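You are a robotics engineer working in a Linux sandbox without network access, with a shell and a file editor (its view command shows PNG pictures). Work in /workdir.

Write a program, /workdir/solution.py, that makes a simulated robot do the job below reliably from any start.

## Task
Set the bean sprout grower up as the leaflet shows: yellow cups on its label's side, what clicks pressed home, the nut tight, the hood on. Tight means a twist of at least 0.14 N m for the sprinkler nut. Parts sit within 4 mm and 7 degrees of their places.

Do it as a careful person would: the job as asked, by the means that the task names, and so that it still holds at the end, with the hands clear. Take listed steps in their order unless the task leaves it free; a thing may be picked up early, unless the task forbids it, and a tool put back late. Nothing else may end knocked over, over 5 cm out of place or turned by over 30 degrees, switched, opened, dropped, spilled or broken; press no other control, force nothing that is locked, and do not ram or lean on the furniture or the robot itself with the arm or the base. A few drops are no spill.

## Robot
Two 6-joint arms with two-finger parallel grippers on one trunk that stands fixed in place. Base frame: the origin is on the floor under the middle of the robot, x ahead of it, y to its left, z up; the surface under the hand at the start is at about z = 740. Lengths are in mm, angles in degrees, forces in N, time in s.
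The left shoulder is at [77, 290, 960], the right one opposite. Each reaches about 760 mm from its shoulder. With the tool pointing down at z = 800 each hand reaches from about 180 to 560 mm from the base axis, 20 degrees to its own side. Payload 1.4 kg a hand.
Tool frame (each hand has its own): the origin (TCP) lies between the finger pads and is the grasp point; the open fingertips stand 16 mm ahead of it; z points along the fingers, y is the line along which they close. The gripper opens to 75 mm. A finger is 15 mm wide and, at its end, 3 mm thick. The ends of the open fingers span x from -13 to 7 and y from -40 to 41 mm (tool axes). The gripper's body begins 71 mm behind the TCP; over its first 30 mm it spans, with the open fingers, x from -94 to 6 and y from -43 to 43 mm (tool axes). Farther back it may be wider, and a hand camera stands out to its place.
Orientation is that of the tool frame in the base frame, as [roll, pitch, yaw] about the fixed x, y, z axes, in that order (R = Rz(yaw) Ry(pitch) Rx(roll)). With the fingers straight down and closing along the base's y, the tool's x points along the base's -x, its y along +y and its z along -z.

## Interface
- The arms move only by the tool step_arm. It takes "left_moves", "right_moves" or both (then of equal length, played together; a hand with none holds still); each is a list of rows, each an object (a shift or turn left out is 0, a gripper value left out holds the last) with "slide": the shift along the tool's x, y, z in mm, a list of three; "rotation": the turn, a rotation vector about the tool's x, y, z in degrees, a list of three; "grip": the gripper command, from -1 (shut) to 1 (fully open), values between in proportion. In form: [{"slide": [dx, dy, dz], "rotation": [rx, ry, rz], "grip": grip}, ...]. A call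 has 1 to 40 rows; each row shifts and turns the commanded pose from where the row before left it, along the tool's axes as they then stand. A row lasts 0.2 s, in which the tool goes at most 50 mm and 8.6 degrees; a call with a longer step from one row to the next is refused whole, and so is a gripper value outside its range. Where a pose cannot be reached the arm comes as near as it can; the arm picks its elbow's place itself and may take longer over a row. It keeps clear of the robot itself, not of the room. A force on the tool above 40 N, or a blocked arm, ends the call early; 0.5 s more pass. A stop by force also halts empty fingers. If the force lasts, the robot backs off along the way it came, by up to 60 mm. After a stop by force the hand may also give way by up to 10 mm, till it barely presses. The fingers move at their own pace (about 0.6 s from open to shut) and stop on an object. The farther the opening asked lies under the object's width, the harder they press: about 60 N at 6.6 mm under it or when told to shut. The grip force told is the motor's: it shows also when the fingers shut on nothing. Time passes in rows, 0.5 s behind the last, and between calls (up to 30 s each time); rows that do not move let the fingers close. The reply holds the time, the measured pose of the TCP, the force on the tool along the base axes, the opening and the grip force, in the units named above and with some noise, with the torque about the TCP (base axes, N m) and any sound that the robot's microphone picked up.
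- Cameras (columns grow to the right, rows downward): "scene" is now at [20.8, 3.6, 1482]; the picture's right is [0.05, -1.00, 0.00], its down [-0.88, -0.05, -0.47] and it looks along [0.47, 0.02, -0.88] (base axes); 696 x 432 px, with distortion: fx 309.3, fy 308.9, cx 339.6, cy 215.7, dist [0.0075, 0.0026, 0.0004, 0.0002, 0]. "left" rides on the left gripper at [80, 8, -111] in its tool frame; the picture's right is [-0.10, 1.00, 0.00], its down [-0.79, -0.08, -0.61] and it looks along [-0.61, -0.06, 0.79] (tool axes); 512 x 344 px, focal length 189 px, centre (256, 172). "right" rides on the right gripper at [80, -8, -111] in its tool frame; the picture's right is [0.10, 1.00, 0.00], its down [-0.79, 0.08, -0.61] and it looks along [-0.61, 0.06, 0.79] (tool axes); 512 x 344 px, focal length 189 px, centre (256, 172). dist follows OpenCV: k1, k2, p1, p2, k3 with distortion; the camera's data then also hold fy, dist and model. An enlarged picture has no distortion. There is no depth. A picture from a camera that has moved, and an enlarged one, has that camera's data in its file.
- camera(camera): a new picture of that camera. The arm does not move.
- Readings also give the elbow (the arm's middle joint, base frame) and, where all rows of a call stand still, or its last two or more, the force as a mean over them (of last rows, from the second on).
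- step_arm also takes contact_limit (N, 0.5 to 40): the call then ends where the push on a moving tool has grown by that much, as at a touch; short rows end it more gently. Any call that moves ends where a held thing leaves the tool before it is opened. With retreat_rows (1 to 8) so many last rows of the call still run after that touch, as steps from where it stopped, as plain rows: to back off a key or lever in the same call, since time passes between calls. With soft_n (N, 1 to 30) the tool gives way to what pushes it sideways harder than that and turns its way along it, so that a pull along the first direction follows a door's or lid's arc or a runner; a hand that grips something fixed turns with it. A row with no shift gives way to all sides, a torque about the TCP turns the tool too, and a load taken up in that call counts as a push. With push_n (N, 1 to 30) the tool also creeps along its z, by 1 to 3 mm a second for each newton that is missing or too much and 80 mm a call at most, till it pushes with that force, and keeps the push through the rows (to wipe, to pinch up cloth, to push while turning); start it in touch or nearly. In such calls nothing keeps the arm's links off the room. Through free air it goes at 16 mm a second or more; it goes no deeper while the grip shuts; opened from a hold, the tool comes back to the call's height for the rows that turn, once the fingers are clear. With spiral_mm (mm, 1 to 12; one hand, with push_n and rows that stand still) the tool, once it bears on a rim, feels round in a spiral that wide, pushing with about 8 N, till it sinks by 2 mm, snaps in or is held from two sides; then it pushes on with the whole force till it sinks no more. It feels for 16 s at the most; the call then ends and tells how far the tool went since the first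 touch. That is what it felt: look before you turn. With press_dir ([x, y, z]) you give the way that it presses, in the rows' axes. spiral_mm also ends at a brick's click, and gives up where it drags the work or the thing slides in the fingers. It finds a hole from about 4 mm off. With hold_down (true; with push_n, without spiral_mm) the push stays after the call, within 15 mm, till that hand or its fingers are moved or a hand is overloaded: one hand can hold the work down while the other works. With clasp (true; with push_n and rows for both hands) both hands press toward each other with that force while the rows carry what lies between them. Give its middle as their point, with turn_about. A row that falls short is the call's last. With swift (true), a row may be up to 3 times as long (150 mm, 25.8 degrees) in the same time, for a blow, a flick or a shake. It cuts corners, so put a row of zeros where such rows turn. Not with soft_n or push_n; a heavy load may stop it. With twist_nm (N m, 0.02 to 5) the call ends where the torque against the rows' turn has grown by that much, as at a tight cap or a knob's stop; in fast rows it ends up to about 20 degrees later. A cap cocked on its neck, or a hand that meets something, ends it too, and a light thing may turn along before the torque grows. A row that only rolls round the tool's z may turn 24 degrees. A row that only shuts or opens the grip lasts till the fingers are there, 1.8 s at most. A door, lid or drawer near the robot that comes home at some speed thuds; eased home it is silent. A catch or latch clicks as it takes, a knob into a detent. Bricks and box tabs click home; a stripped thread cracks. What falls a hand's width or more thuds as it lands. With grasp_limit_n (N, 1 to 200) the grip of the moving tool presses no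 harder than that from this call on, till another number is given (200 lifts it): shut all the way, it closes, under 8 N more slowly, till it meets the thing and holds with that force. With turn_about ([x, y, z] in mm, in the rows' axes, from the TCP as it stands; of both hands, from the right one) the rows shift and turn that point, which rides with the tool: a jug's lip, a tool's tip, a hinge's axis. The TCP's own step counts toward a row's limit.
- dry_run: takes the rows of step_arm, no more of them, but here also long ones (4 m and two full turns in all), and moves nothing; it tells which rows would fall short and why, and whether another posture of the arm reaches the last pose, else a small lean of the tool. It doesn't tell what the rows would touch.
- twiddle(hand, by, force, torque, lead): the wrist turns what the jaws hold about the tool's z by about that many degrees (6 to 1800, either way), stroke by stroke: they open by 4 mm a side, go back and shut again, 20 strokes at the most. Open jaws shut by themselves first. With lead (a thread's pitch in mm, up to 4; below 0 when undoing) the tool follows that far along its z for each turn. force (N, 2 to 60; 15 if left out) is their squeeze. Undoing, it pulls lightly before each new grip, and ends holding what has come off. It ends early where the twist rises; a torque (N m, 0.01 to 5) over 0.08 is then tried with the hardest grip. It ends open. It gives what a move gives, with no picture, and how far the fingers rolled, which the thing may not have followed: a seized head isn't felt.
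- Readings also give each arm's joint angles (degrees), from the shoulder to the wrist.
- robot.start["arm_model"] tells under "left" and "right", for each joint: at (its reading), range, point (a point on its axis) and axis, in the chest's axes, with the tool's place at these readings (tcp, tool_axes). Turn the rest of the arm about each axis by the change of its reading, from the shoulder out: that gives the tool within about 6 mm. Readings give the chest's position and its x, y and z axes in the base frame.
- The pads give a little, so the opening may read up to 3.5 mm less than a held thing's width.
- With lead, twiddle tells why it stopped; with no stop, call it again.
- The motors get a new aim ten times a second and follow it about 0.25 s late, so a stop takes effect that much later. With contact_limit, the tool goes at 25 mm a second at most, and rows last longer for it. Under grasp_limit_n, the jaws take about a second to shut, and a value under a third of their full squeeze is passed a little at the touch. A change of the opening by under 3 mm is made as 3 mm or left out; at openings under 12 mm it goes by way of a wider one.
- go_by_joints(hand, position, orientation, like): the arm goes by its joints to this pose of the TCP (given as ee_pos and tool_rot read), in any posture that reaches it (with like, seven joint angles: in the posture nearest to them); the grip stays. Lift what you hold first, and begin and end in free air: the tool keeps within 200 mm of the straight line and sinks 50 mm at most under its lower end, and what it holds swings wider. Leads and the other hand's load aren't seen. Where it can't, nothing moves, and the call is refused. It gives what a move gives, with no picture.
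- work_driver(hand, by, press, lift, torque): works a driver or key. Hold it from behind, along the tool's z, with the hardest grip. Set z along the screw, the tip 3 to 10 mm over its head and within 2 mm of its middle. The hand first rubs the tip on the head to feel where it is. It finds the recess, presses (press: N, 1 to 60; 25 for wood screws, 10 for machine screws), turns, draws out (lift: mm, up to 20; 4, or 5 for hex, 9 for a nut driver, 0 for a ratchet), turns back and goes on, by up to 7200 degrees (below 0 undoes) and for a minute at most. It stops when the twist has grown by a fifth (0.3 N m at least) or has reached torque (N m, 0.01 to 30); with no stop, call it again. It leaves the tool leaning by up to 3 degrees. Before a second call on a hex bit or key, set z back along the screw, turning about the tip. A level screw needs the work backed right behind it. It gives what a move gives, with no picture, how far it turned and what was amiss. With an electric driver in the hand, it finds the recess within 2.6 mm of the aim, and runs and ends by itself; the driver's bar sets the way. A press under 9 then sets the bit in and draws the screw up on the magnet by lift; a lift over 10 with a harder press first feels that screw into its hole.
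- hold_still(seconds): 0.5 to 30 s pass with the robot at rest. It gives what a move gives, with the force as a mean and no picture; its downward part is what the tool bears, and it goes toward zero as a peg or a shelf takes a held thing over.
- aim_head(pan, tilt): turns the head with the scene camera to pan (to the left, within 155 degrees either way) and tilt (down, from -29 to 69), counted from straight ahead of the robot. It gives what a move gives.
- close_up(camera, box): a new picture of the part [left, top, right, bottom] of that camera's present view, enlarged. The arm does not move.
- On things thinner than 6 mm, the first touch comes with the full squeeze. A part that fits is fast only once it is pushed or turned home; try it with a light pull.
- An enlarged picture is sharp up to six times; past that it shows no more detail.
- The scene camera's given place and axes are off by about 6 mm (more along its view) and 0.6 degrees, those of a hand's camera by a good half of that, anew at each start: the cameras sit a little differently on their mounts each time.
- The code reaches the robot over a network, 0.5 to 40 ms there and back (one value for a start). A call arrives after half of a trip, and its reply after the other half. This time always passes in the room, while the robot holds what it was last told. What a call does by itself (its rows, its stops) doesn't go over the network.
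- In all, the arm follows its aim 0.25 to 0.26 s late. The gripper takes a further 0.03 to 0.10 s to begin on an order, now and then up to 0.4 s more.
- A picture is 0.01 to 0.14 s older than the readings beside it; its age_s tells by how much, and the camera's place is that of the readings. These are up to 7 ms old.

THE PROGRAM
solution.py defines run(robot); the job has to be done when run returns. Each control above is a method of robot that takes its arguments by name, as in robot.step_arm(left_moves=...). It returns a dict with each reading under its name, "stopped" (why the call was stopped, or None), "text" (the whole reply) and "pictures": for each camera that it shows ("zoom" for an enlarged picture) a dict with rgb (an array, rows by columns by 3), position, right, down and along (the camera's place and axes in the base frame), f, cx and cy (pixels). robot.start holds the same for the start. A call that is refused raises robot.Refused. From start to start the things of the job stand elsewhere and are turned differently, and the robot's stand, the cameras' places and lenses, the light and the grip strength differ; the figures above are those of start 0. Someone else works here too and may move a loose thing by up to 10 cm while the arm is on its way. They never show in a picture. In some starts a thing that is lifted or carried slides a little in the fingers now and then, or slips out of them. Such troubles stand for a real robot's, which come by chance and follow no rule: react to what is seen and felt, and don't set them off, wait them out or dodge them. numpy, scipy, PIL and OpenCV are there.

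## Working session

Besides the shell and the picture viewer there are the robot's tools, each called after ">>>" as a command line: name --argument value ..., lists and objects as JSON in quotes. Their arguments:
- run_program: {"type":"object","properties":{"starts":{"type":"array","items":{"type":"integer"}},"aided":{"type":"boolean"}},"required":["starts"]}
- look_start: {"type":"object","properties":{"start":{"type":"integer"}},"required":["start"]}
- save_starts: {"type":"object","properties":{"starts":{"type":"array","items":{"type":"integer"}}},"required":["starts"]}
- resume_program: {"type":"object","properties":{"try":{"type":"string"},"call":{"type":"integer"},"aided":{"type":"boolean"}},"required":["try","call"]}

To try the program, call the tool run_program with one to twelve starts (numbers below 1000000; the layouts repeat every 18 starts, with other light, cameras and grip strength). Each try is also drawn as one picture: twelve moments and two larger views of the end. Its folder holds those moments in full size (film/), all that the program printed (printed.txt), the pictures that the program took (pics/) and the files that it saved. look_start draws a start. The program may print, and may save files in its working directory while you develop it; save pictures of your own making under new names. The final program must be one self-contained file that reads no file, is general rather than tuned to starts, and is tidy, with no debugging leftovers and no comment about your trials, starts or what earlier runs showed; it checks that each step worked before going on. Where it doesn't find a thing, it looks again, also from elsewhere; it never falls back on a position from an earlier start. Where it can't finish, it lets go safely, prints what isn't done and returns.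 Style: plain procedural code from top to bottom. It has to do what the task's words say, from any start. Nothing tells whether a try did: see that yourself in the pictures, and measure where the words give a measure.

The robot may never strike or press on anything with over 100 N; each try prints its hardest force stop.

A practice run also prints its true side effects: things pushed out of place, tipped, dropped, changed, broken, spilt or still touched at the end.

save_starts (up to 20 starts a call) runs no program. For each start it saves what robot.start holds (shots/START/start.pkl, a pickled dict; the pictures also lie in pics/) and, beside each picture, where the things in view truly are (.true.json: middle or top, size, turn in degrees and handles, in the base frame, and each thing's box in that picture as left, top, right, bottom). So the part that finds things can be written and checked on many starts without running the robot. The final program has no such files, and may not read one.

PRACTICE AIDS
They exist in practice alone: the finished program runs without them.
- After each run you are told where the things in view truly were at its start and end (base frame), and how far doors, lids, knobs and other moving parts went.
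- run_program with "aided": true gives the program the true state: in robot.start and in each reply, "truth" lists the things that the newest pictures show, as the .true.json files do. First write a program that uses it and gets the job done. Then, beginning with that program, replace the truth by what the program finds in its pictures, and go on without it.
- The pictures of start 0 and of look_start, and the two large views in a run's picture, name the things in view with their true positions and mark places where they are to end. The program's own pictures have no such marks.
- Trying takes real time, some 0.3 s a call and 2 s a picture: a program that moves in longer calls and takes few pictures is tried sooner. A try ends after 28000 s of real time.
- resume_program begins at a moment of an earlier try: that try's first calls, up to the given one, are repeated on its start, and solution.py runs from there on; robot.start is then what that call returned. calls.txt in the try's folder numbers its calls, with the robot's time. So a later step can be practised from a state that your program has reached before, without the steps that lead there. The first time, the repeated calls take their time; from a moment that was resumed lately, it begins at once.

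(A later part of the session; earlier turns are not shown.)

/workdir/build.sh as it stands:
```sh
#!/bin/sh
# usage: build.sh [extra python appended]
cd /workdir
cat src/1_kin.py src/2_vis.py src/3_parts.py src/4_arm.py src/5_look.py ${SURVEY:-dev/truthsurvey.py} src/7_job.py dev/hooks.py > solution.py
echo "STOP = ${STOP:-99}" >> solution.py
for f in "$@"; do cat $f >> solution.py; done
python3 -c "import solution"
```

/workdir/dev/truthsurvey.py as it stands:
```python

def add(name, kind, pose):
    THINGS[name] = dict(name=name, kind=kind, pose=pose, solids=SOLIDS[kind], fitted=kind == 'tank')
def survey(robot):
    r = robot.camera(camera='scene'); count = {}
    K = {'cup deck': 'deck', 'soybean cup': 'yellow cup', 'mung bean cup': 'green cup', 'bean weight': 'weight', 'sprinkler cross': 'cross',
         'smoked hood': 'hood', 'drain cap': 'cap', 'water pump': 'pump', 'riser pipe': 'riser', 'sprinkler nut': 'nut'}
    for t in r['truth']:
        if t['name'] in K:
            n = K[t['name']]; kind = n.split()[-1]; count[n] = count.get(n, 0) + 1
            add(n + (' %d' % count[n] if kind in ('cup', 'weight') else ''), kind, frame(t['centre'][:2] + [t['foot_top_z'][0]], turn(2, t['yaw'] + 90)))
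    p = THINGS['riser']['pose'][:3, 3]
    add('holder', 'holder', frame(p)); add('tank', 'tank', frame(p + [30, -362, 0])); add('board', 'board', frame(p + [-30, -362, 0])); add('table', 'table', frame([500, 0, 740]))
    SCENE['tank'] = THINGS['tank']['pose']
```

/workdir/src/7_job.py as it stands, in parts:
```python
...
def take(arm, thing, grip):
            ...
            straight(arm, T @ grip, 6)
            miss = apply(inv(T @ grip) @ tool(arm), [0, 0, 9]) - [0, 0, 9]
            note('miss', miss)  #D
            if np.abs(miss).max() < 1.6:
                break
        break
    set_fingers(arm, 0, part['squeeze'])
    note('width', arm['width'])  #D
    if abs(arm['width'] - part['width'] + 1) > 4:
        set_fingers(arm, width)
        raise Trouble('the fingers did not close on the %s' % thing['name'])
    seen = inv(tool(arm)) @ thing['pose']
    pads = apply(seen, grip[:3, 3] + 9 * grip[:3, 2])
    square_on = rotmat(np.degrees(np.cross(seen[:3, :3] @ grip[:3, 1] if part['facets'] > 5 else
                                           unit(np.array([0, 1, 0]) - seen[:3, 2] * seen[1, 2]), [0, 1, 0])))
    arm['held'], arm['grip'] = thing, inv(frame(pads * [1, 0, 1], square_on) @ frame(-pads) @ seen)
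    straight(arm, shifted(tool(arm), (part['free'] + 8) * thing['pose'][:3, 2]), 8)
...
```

>>> run_program --starts '[1]' --aided true

```text
start 1: the program crashed; ended at 33 s after 20 calls; force stops 0; side effects: none; picture: runs/009_start1/film.png
truly, at the start (base frame, mm): cup deck middle [430.0, 225.0, 764.0], turned -90.0 degrees; soybean cup middle [322.0, 474.0, 767.0], turned -67.0 degrees; bean weight middle [257.0, 168.0, 764.0], turned -63.0 degrees; soybean cup middle [255.0, -160.0, 776.0], turned -90.0 degrees; bean weight middle [255.0, 78.0, 764.0], turned -90.0 degrees; mung bean cup middle [287.0, -250.0, 776.0], turned -13.0 degrees; bean weight middle [255.0, 1.0, 764.0], turned -90.0 degrees; mung bean cup middle [265.0, 291.0, 776.0], turned -123.0 degrees; bean weight middle [216.0, -71.0, 764.0], turned -149.0 degrees; sprinkler cross middle [255.0, -355.0, 762.0], turned -90.0 degrees; smoked hood middle [430.0, -222.0, 813.0], turned -90.0 degrees; drain cap middle [340.0, -355.0, 759.0], turned -90.0 degrees; water pump middle [588.0, 330.0, 755.0], turned -108.0 degrees; riser pipe middle [400.0, 362.0, 802.0], turned -90.0 degrees; sprinkler nut middle [470.0, -392.0, 756.0], turned -63.0 degrees; grey sprouter board middle [370.0, 0.0, 754.0], turned -90.0 degrees
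truly, at the end (base frame, mm): cup deck middle [430.0, 225.0, 764.0], turned -90.0 degrees; soybean cup middle [322.0, 474.0, 767.0], turned -67.0 degrees; bean weight middle [257.0, 168.0, 764.0], turned -63.0 degrees; soybean cup middle [255.0, -160.0, 776.0], turned -90.0 degrees; bean weight middle [255.0, 78.0, 764.0], turned -90.0 degrees; mung bean cup middle [287.0, -250.0, 776.0], turned -13.0 degrees; bean weight middle [255.0, 1.0, 764.0], turned -90.0 degrees; mung bean cup middle [265.0, 291.0, 776.0], turned -123.0 degrees; bean weight middle [216.0, -71.0, 764.0], turned -149.0 degrees; sprinkler cross middle [255.0, -355.0, 762.0], turned -90.0 degrees; smoked hood middle [430.0, -222.0, 813.0], turned -90.0 degrees; drain cap middle [339.0, -356.0, 759.0], turned -90.0 degrees; water pump middle [588.0, 330.0, 755.0], turned -108.0 degrees; riser pipe middle [400.0, 362.0, 802.0], turned -90.0 degrees; sprinkler nut middle [470.0, -392.0, 756.0], turned -63.0 degrees; grey sprouter board middle [370.0, 0.0, 754.0], turned -90.0 degrees
Traceback (most recent call last):
  File "solution.py", line 1033, in run
    fit(T[name], T[base], frame(R @ at, R))
    ~~~^^^^^^^^^^^^^^^^^^^^^^^^^^^^^^^^^^^^
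  File "solution.py", line 984, in fit
    take(arm, thing, grip)
    ~~~~^^^^^^^^^^^^^^^^^^
  File "solution.py", line 872, in take
    raise Trouble('the fingers did not close on the %s' % thing['name'])
<run_path>.Trouble: the fingers did not close on the cap
```

```bash
cd /workdir && R=runs/009_start1; cat $R/trace.txt; ls $R; tail -5 $R/calls.txt; cat dev/mont.py; python3 dev/mont.py /tmp/a.png 4 0.8 $R/v0*.jpg
```

```text
[5 3s] v001 mount 0.91 [-4.46 -0.59  0.82]
[5 3s] travel left [398.94  25.21 899.  ] len 503 lack 0.0
[7 10s] v002 sight 0.62 [-2.02 -6.79  4.67] [-1.5   0.37 -1.19] [18.08 17.61 12.62  2.52  2.65  3.78]
[8 10s] v003 sight 0.62 [ 0.42 -0.39 -1.13] [-0.52 -0.32 -0.13] [3.75 3.71 2.56 0.62 0.57 1.44]
[8 10s] bias [-0.18  0.44  0.02  0.39  1.68  0.84  0.59 -1.27  0.  ]
[8 10s] travel left [ 230.  480. 1020.] len 500 lack 0.0
[10 15s] v004 mount 0.90 [ 1.92  2.49 -1.56]
[10 15s] travel right [398.64 -24.57 898.49] len 515 lack 0.0
[12 21s] v005 sight 0.70 [1.7  0.85 4.65] [ 0.49 -0.17 -3.43] [17.96 17.53 12.62  2.53  2.64  3.78]
[13 21s] v006 sight 0.72 [ 0.1   0.29 -0.29] [ 0.2  -0.12  0.02] [3.74 3.68 2.54 0.58 0.57 1.44]
[13 21s] bias [ 0.08  0.41  0.14  0.07  0.43  3.03  0.69 -0.02 -0.39]
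[13 21s] ===== cap
[13 21s] grip left cap lean -35 yaw 0 0 cost inf inf inf
[13 21s] grip right cap lean 5 yaw 295 45 cost 196 88 96
[13 21s] travel right [ 338.2  -351.13  809.15] len 488 lack 0.0
[15 28s] v007 sight 0.89 [-2.8  -4.83 -2.09] [-1.08  1.26  0.19] [5.37 4.42 2.38 1.11 1.13 2.15]
[17 30s] v008 near 0.84 [ 0.06  0.24 -0.29] [-0.24  0.15 -5.82]
[18 31s] miss [1.32 0.25 0.43]
[19 32s] width 16.7
calls.txt
film
film.png
fits.pkl
pics
printed.txt
solution.py
trace.txt
v001_mount.jpg
v002_sight.jpg
v003_sight.jpg
v004_mount.jpg
v005_sight.jpg
v006_sight.jpg
v007_sight.jpg
v008_near.jpg
16 30.2 s step_arm
17 30.2 s close_up
18 31.4 s step_arm
19 32.3 s step_arm
20 33.2 s step_arm
import sys
from PIL import Image, ImageDraw
def mont(files, out, cols=2, scale=1.0):
    ims=[Image.open(f).convert('RGB') for f in files]
    W=int(max(i.width for i in ims)*scale);H=int(max(i.height for i in ims)*scale)
    rows=(len(ims)+cols-1)//cols
    m=Image.new('RGB',(W*cols,H*rows))
    for k,i in enumerate(ims):
        i=i.resize((int(i.width*scale),int(i.height*scale)),Image.LANCZOS)
        ImageDraw.Draw(i).text((2,2),'/'.join(files[k].split('/')[-1:]),fill=(255,0,255))
        m.paste(i,((k%cols)*W,(k//cols)*H))
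    m.save(out)
if __name__=='__main__':
    mont(sys.argv[4:],sys.argv[1],int(sys.argv[2]),float(sys.argv[3]))
```

View /tmp/a.png

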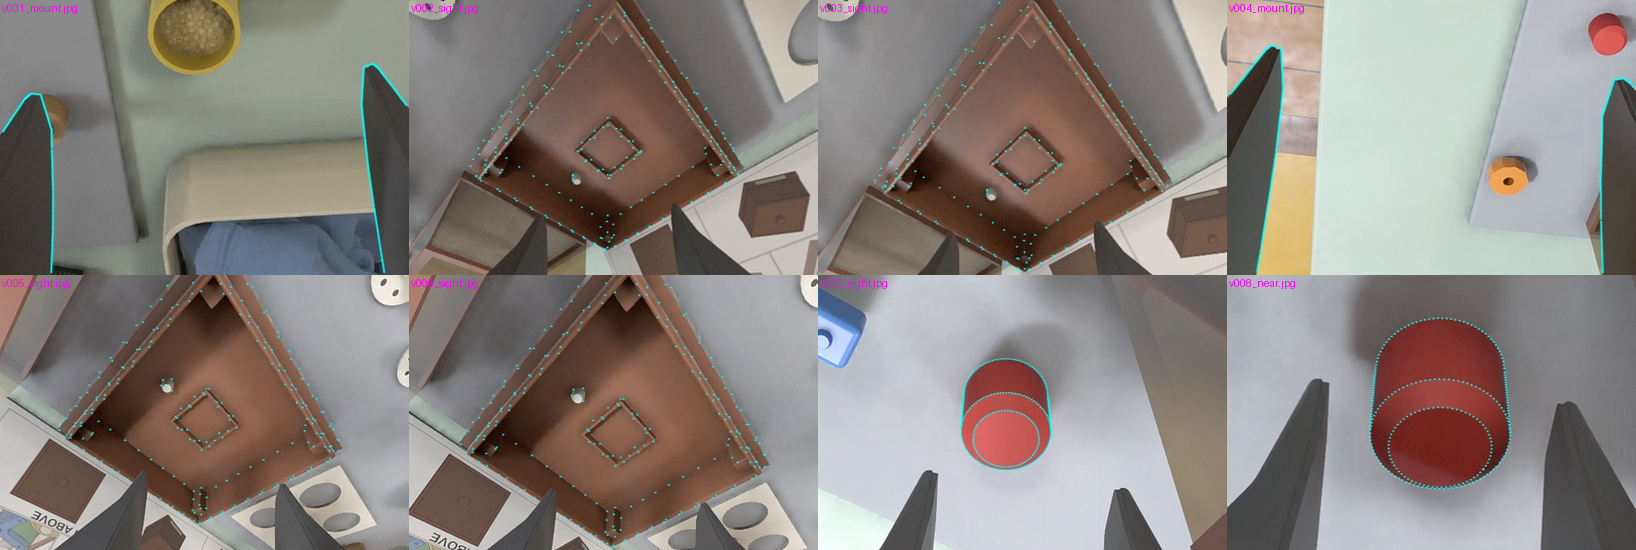

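```bash
cd /workdir && sed -i "s/if abs(arm\['width'\] - part\['width'\] + 1) > 4:/if not part['width'] - 8 < arm['width'] < part['width'] + 2.5:/" src/7_job.py && STOP=4 ./build.sh
```

```text
(no output)
```

>>> run_program --starts '[1]' --aided true

```text
start 1: the program crashed; ended at 165 s after 117 calls; force stops 0; side effects: sprout deck is still touched; sprout deck does not stay where it was left; picture: runs/010_start1/film.png
truly, at the start (base frame, mm): cup deck middle [430.0, 225.0, 764.0], turned -90.0 degrees; soybean cup middle [322.0, 474.0, 767.0], turned -67.0 degrees; bean weight middle [257.0, 168.0, 764.0], turned -63.0 degrees; soybean cup middle [255.0, -160.0, 776.0], turned -90.0 degrees; bean weight middle [255.0, 78.0, 764.0], turned -90.0 degrees; mung bean cup middle [287.0, -250.0, 776.0], turned -13.0 degrees; bean weight middle [255.0, 1.0, 764.0], turned -90.0 degrees; mung bean cup middle [265.0, 291.0, 776.0], turned -123.0 degrees; bean weight middle [216.0, -71.0, 764.0], turned -149.0 degrees; sprinkler cross middle [255.0, -355.0, 762.0], turned -90.0 degrees; smoked hood middle [430.0, -222.0, 813.0], turned -90.0 degrees; drain cap middle [340.0, -355.0, 759.0], turned -90.0 degrees; water pump middle [588.0, 330.0, 755.0], turned -108.0 degrees; riser pipe middle [400.0, 362.0, 802.0], turned -90.0 degrees; sprinkler nut middle [470.0, -392.0, 756.0], turned -63.0 degrees; grey sprouter board middle [370.0, 0.0, 754.0], turned -90.0 degrees
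truly, at the end (base frame, mm): cup deck middle [431.0, -5.0, 820.0], turned -95.0 degrees; soybean cup middle [322.0, 474.0, 767.0], turned -67.0 degrees; bean weight middle [257.0, 168.0, 764.0], turned -63.0 degrees; soybean cup middle [255.0, -160.0, 776.0], turned -90.0 degrees; bean weight middle [255.0, 78.0, 764.0], turned -90.0 degrees; mung bean cup middle [287.0, -250.0, 776.0], turned -13.0 degrees; bean weight middle [255.0, 1.0, 764.0], turned -90.0 degrees; mung bean cup middle [265.0, 291.0, 776.0], turned -123.0 degrees; bean weight middle [216.0, -71.0, 764.0], turned -149.0 degrees; sprinkler cross middle [255.0, -355.0, 762.0], turned -90.0 degrees; smoked hood middle [430.0, -222.0, 813.0], turned -90.0 degrees; drain cap middle [430.0, -48.0, 765.0], turned 18.0 degrees; water pump middle [430.0, 0.0, 770.0], turned -90.0 degrees; riser pipe middle [400.0, 362.0, 802.0], turned -90.0 degrees; sprinkler nut middle [470.0, -392.0, 756.0], turned -63.0 degrees; sprouter tank middle [430.0, 0.0, 774.0], turned -90.0 degrees
Traceback (most recent call last):
  File "solution.py", line 1033, in run
    fit(T[name], T[base], frame(R @ at, R))
    ~~~^^^^^^^^^^^^^^^^^^^^^^^^^^^^^^^^^^^^
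  File "solution.py", line 985, in fit
    insert(arm, base, place)
    ~~~~~~^^^^^^^^^^^^^^^^^^
  File "solution.py", line 932, in insert
    near = check_load(arm, 0.8)
  File "solution.py", line 780, in check_load
    raise Trouble('the %s is not seen in the fingers' % thing['name'])
<run_path>.Trouble: the deck is not seen in the fingers
```

```bash
cd /workdir && R=runs/010_start1; tail -n +16 $R/trace.txt | cut -c1-190; python3 dev/mont.py /tmp/a.png 5 0.66 $(ls $R/v0*.jpg | tail -n +9)
```

```text
[15 28s] v007 sight 0.88 [-2.94 -5.65 -2.32] [-1.06  1.18  1.43] [5.37 4.42 2.39 1.11 1.13 2.15]
[17 30s] v008 near 0.84 [ 0.53  0.4  -0.17] [-0.12 -0.61 -6.76]
[18 32s] miss [ 0.56  0.74 -0.21]
[19 32s] width 16.7
[21 34s] v009 load 0.37 [ 0.91 -0.28 -0.22] [ 0.05 -0.12  0.01] [0.31 0.16 0.44 1.38 0.41 4.49]
[21 34s] travel right [429.04 -47.58 806.03] len 542 lack 0.0
[23 40s] v010 sight 0.58 [-0.65  3.08  1.38] [ 0.45 -0.13  0.26] [3.68 3.43 2.81 0.59 0.6  1.3 ]
[25 42s] v011 sight 0.58 [ 0.89 -1.32 -0.12] [-0.1   0.07 -0.12] [3.28 3.15 2.34 0.49 0.54 1.24]
[26 42s] v012 load 0.83 [ 0.22  0.26 -0.25] [ 0.16 -0.04 -0.01] [0.15 0.05 0.24 0.32 0.21 2.35]
[26 42s] v013 base 0.58 [-0.01  0.09 -0.03] [0.11 0.16 0.17 0.1  0.25 0.1 ]
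[26 42s] line [ 0.62 -0.7 ] gap 8.0
[27 44s] line [ 0.15 -0.19] gap 8.7
[28 46s] lowered [-0.26  1.12  8.33] [-0.07  0.15  0.87] F [0.1, -0.4, 1.4] w 20.5 sag [-0.22 -0.26 -0.46  0.53 -0.08  0.12]
[29 47s] pushed [-0.16  1.08  8.23] [-0.07  0.15  0.87] F [-0.3, -0.5, 1.1] w 20.5 sag [-0.22 -0.26 -0.46  0.53 -0.08  0.12]
[31 48s] v014 sight 0.55 [0.16 0.53 1.53] [ 0.32  0.07 -0.19] [3.22 3.09 2.31 0.48 0.53 1.21]
[32 48s] v015 load 0.83 [ 0.09 -0.02 -0.11] [0.01 0.03 0.01] [0.15 0.05 0.24 0.3  0.21 2.26]
[32 48s] v016 base 0.56 [ 0.04 -0.04  0.01] [0.11 0.2  0.18 0.12 0.27 0.11]
[32 48s] line [-0.08  1.09] gap 3.9
[33 50s] line [-0.32  0.27] gap 3.4
[34 52s] lowered [-0.42  0.74  9.32] [ 0.29  0.34 -0.77] F [-1.6, -0.3, 1.4] w 20.5 sag [-0.22 -0.36 -0.41  0.5  -0.08  0.01]
[35 54s] pushed [-0.52  0.78  9.32] [ 0.29  0.34 -0.77] F [-1.1, -1.5, 0.4] w 20.5 sag [-0.22 -0.36 -0.41  0.5  -0.08  0.01]
[37 55s] v017 sight 0.58 [ 0.04  0.53 -0.03] [0.21 0.03 0.18] [3.22 3.09 2.31 0.47 0.52 1.19]
[38 55s] v018 load 0.83 [ 0.01 -0.   -0.  ] [0.03 0.03 0.  ] [0.15 0.06 0.24 0.32 0.21 2.3 ]
[38 55s] v019 base 0.57 [-0.02 -0.03 -0.08] [0.11 0.16 0.16 0.1  0.25 0.1 ]
[38 55s] line [0.78 0.89] gap 7.8
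[39 57s] line [1.02 1.57] gap 7.7
[40 59s] line [-0.83 -0.15] gap 7.6
[41 60s] line [-0.89 -0.37] gap 7.7
[42 62s] line [1.13 1.01] gap 7.9
[43 64s] line [1.26 1.03] gap 8.0
[44 66s] line [-0.15  0.43] gap 8.0
[45 67s] lowered [ 0.02 -0.47  9.21] [-0.05  0.05 -1.47] F [-0.9, -0.4, 1.3] w 20.5 sag [-0.22 -0.35 -0.41 -0.12 -0.08  0.  ]
[46 68s] pushed [-0.43 -0.17  8.42] [ 0.04  0.09 -1.47] F [-2.2, -0.7, 0.6] w 20.5 sag [-0.22 -0.35 -0.41 -0.12 -0.08  0.  ]
[48 70s] v020 sight 0.57 [-0.34  0.34  0.2 ] [ 0.07 -0.04  0.05] [3.21 3.08 2.31 0.47 0.52 1.19]
[49 70s] v021 load 0.83 [-0.02  0.01  0.01] [ 0.03 -0.03  0.01] [0.15 0.06 0.24 0.29 0.21 2.27]
[49 70s] v022 base 0.56 [-0.05 -0.04 -0.21] [0.11 0.17 0.18 0.11 0.26 0.1 ]
[49 70s] line [1.38 2.1 ] gap 7.8
[50 72s] line [-2.24 -0.09] gap 7.4
[51 74s] line [0.35 0.9 ] gap 7.6
[52 75s] line [-1.11 -0.67] gap 7.5
[53 77s] line [-1.41 -0.57] gap 7.6
[54 79s] line [1.58 1.52] gap 7.6
[55 80s] line [-1.86 -1.44] gap 7.3
[56 82s] line [0.5  0.36] gap 7.6
[57 83s] line [ 0.04 -0.09] gap 7.6
[58 85s] lowered [-0.19  1.26  7.66] [ 0.44 -0.11 -2.88] F [-2.0, -1.0, 0.7] w 20.5 sag [-0.22 -0.3  -0.41  0.36 -0.04  0.03]
[59 86s] down [-0.09  0.45  1.45] [ 0.12 -0.16 -0.09] F [0.0, -0.4, 1.3] w 20.5 sag [-0.22 -0.3  -0.41  0.36 -0.04  0.03]
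[60 88s] press 3 [-0.76  0.41  0.95] [ 0.21 -0.13 -0.19] F [-1.1, -0.9, 4.2] w 20.5 sag [-0.22 -0.3  -0.41  0.36 -0.04  0.03]
[61 89s] press 6 [-0.88  0.6   0.05] [ 0.25 -0.22 -0.18] F [-0.9, 0.1, 6.9] w 20.5 sag [-0.22 -0.3  -0.41  0.36 -0.04  0.03]
[62 90s] REPLY step_arm None ['heard=snap']
[62 90s] press 10 [-0.76  0.94 -1.24] [ 0.38 -0.28 -0.17] F [-0.4, 0.7, 12.8] w 20.5 sag [-0.22 -0.3  -0.41  0.36 -0.04  0.03]
[63 92s] press 15 [-0.33  1.35 -2.03] [ 0.47 -0.24 -0.17] F [-1.3, -0.4, 15.4] w 20.5 sag [-0.22 -0.3  -0.41  0.36 -0.04  0.03]
[64 93s] press 20 [-0.19  1.71 -2.93] [ 0.38 -0.28 -0.17] F [2.3, 1.4, 23.1] w 20.5 sag [-0.22 -0.3  -0.41  0.36 -0.04  0.03]
[65 94s] press 25 [-0.43  3.97 -4.9 ] [ 0.79 -0.22 -0.06] F [-0.4, 0.6, 26.3] w 20.5 sag [-0.22 -0.3  -0.41  0.36 -0.04  0.03]
[66 96s] press 30 [-0.64  6.19 -9.75] [ 1.38 -0.09 -0.06] F [-1.0, -0.3, 31.1] w 20.5 sag [-0.22 -0.3  -0.41  0.36 -0.04  0.03]
[67 97s] eased [-0.32  0.56  0.15] [ 0.07 -0.29 -0.18] F [-1.6, -1.2, 1.9] w 20.5 sag [-0.22 -0.3  -0.41  0.36 -0.04  0.03]
[71 100s] v023 sight 0.62 [ 0.89 -1.36 -0.14] [-0.   -0.09 -0.17] [3.3  3.14 2.32 0.47 0.52 1.18]
[71 100s] v024 placed 0.82 [ -0.15 -48.4    6.76] [0.17 0.03 0.09]
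[71 100s] checkpoint cap
[71 100s] ===== pump
[71 100s] grip left pump lean 25 yaw 0 0 cost 210 104 105
[71 100s] grip right pump lean -35 yaw 0 0 cost inf inf inf
[71 100s] travel right [ 230. -480. 1020.] len 536 lack 0.3
[72 106s] travel left [568.31 336.4  813.53] len 425 lack 0.0
[74 109s] v025 sight 0.76 [-1.9   3.92 -2.86] [ 0.6   0.31 -0.59] [4.91 4.57 2.9  1.1  1.14 2.15]
[76 111s] v026 near 0.70 [-0.07 -0.88  0.13] [ 0.94  1.41 -5.66]
[77 112s] miss [-1.49  0.66 -1.46]
[78 113s] width 25.1
[80 115s] v027 load 0.74 [-1.24  0.02 -0.09] [-0.12 -0.23 -0.38] [0.14 0.07 0.21 0.32 0.26 0.19]
[80 115s] travel left [426.03   0.18 821.66] len 478 lack 0.0
[82 120s] v028 sight 0.68 [ 0.18 -0.87  1.98] [ 0.22 -0.1   0.81] [3.55 3.69 2.49 0.62 0.58 1.27]
[84 122s] v029 sight 0.69 [-0.17  0.21  0.32] [ 0.1   0.1  -0.01] [3.26 3.29 2.37 0.56 0.5  1.21]
[85 122s] v030 load 0.67 [-0.02 -0.01  0.05] [-0.03 -0.06 -0.05] [0.15 0.07 0.23 0.33 0.3  0.22]
[85 122s] v031 base 0.63 [0.09 0.01 0.21] [0.18 0.08 0.16 0.19 0.08 0.11]
[85 122s] line [-0.4   2.16] gap 9.2
[86 124s] line [-0.75  0.97] gap 10.3
[87 126s] line [-1.53  1.68] gap 10.5
[88 127s] line [ 1.23 -0.65] gap 9.5
[89 129s] line [-1.1   0.67] gap 10.3
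[90 131s] line [-0.05 -0.21] gap 9.8
[91 132s] lowered [-1.2   1.16  3.98] [ 0.76  0.22 -0.71] F [-1.9, 0.2, 1.5] w 25.1 sag [ 0.17 -0.53 -0.16  0.01  0.14 -0.06]
[92 134s] down [ 0.07 -0.75  1.77] [ 0.11 -0.07 -0.4 ] F [-0.2, -1.3, 3.3] w 25.1 sag [ 0.17 -0.53 -0.16  0.01  0.14 -0.06]
[93 135s] press 3 [-0.34 -0.65  1.47] [ 0.11 -0.07 -0.5 ] F [1.0, -0.8, 4.1] w 25.1 sag [ 0.17 -0.53 -0.16  0.01  0.14 -0.06]
[94 136s] press 6 [-1.01 -0.65  0.57] [ 0.12  0.04 -0.6 ] F [0.6, -2.4, 9.6] w 25.1 sag [ 0.17 -0.53 -0.16  0.01  0.14 -0.06]
[95 138s] press 10 [-1.95 -0.54 -0.34] [ 0.12  0.24 -0.7 ] F [0.7, -1.3, 12.6] w 25.1 sag [ 0.17 -0.53 -0.16  0.01  0.14 -0.06]
[96 139s] press 15 [-3.54  0.1  -1.55] [ 0.31  0.53 -0.72] F [1.6, -1.0, 15.8] w 25.1 sag [ 0.17 -0.53 -0.16  0.01  0.14 -0.06]
[97 140s] REPLY step_arm None ['heard=snap']
[97 140s] press 20 [-6.49  2.06 -5.05] [ 0.51  1.03 -0.83] F [0.4, -1.1, 21.5] w 25.1 sag [ 0.17 -0.53 -0.16  0.01  0.14 -0.06]
[98 142s] press 25 [-8.09  2.78 -7.74] [ 0.8   1.32 -0.81] F [0.7, -0.9, 26.1] w 25.1 sag [ 0.17 -0.53 -0.16  0.01  0.14 -0.06]
[99 143s] press 30 [ -9.46   4.09 -11.34] [ 1.09  1.71 -0.89] F [1.2, -1.2, 30.4] w 25.1 sag [ 0.17 -0.53 -0.16  0.01  0.14 -0.06]
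[100 145s] eased [-0.61 -1.37  0.79] [-0.07 -0.26 -0.58] F [-0.9, 0.6, 3.6] w 25.1 sag [ 0.17 -0.53 -0.16  0.01  0.14 -0.06]
[104 148s] v032 sight 0.70 [-1.35 -2.13  1.18] [-0.05 -0.04 -0.41] [3.27 3.36 2.4  0.54 0.48 1.19]
[104 148s] v033 placed 0.73 [0.64 0.05 5.59] [ 0.03  0.14 -0.53]
[104 148s] checkpoint pump
[104 148s] ===== deck
[104 148s] grip left deck lean 25 yaw 335 335 cost 111 59 52
[104 148s] grip right deck lean 40 yaw 40 40 cost 124 60 52
[104 148s] travel left [411.23 233.75 810.53] len 267 lack 0.1
[106 152s] v034 sight 0.65 [-1.68  1.5  -2.64] [-0.01 -0.07 -0.2 ] [4.45 3.79 2.58 1.09 1.14 2.1 ]
[108 154s] v035 near 0.66 [-0.42 -1.26  0.33] [ 1.23  3.11 -5.98]
[109 156s] miss [-0.43  1.18 -1.15]
[110 157s] width 28.5
[112 159s] v036 load 0.76 [-0.59 -0.01 -0.26] [-0.02  0.01  0.13] [0.07 0.12 0.17 0.15 0.18 0.08]
[112 159s] travel left [424.89   0.87 847.23] len 297 lack 0.0
[114 162s] v037 sight 0.64 [2.09 0.19 0.72] [-0.45 -0.09  0.16] [3.63 3.57 2.66 0.57 0.55 1.21]
[116 164s] v038 sight 0.66 [ 0.13  0.09 -0.23] [-0.44  0.03 -0.  ] [3.31 3.31 2.42 0.54 0.49 1.19]
[117 164s] v039 load 0.24 [ 0.16  0.03 -0.12] [-0.38  0.01  1.02] [0.21 0.24 0.37 0.39 0.37 0.33]
```

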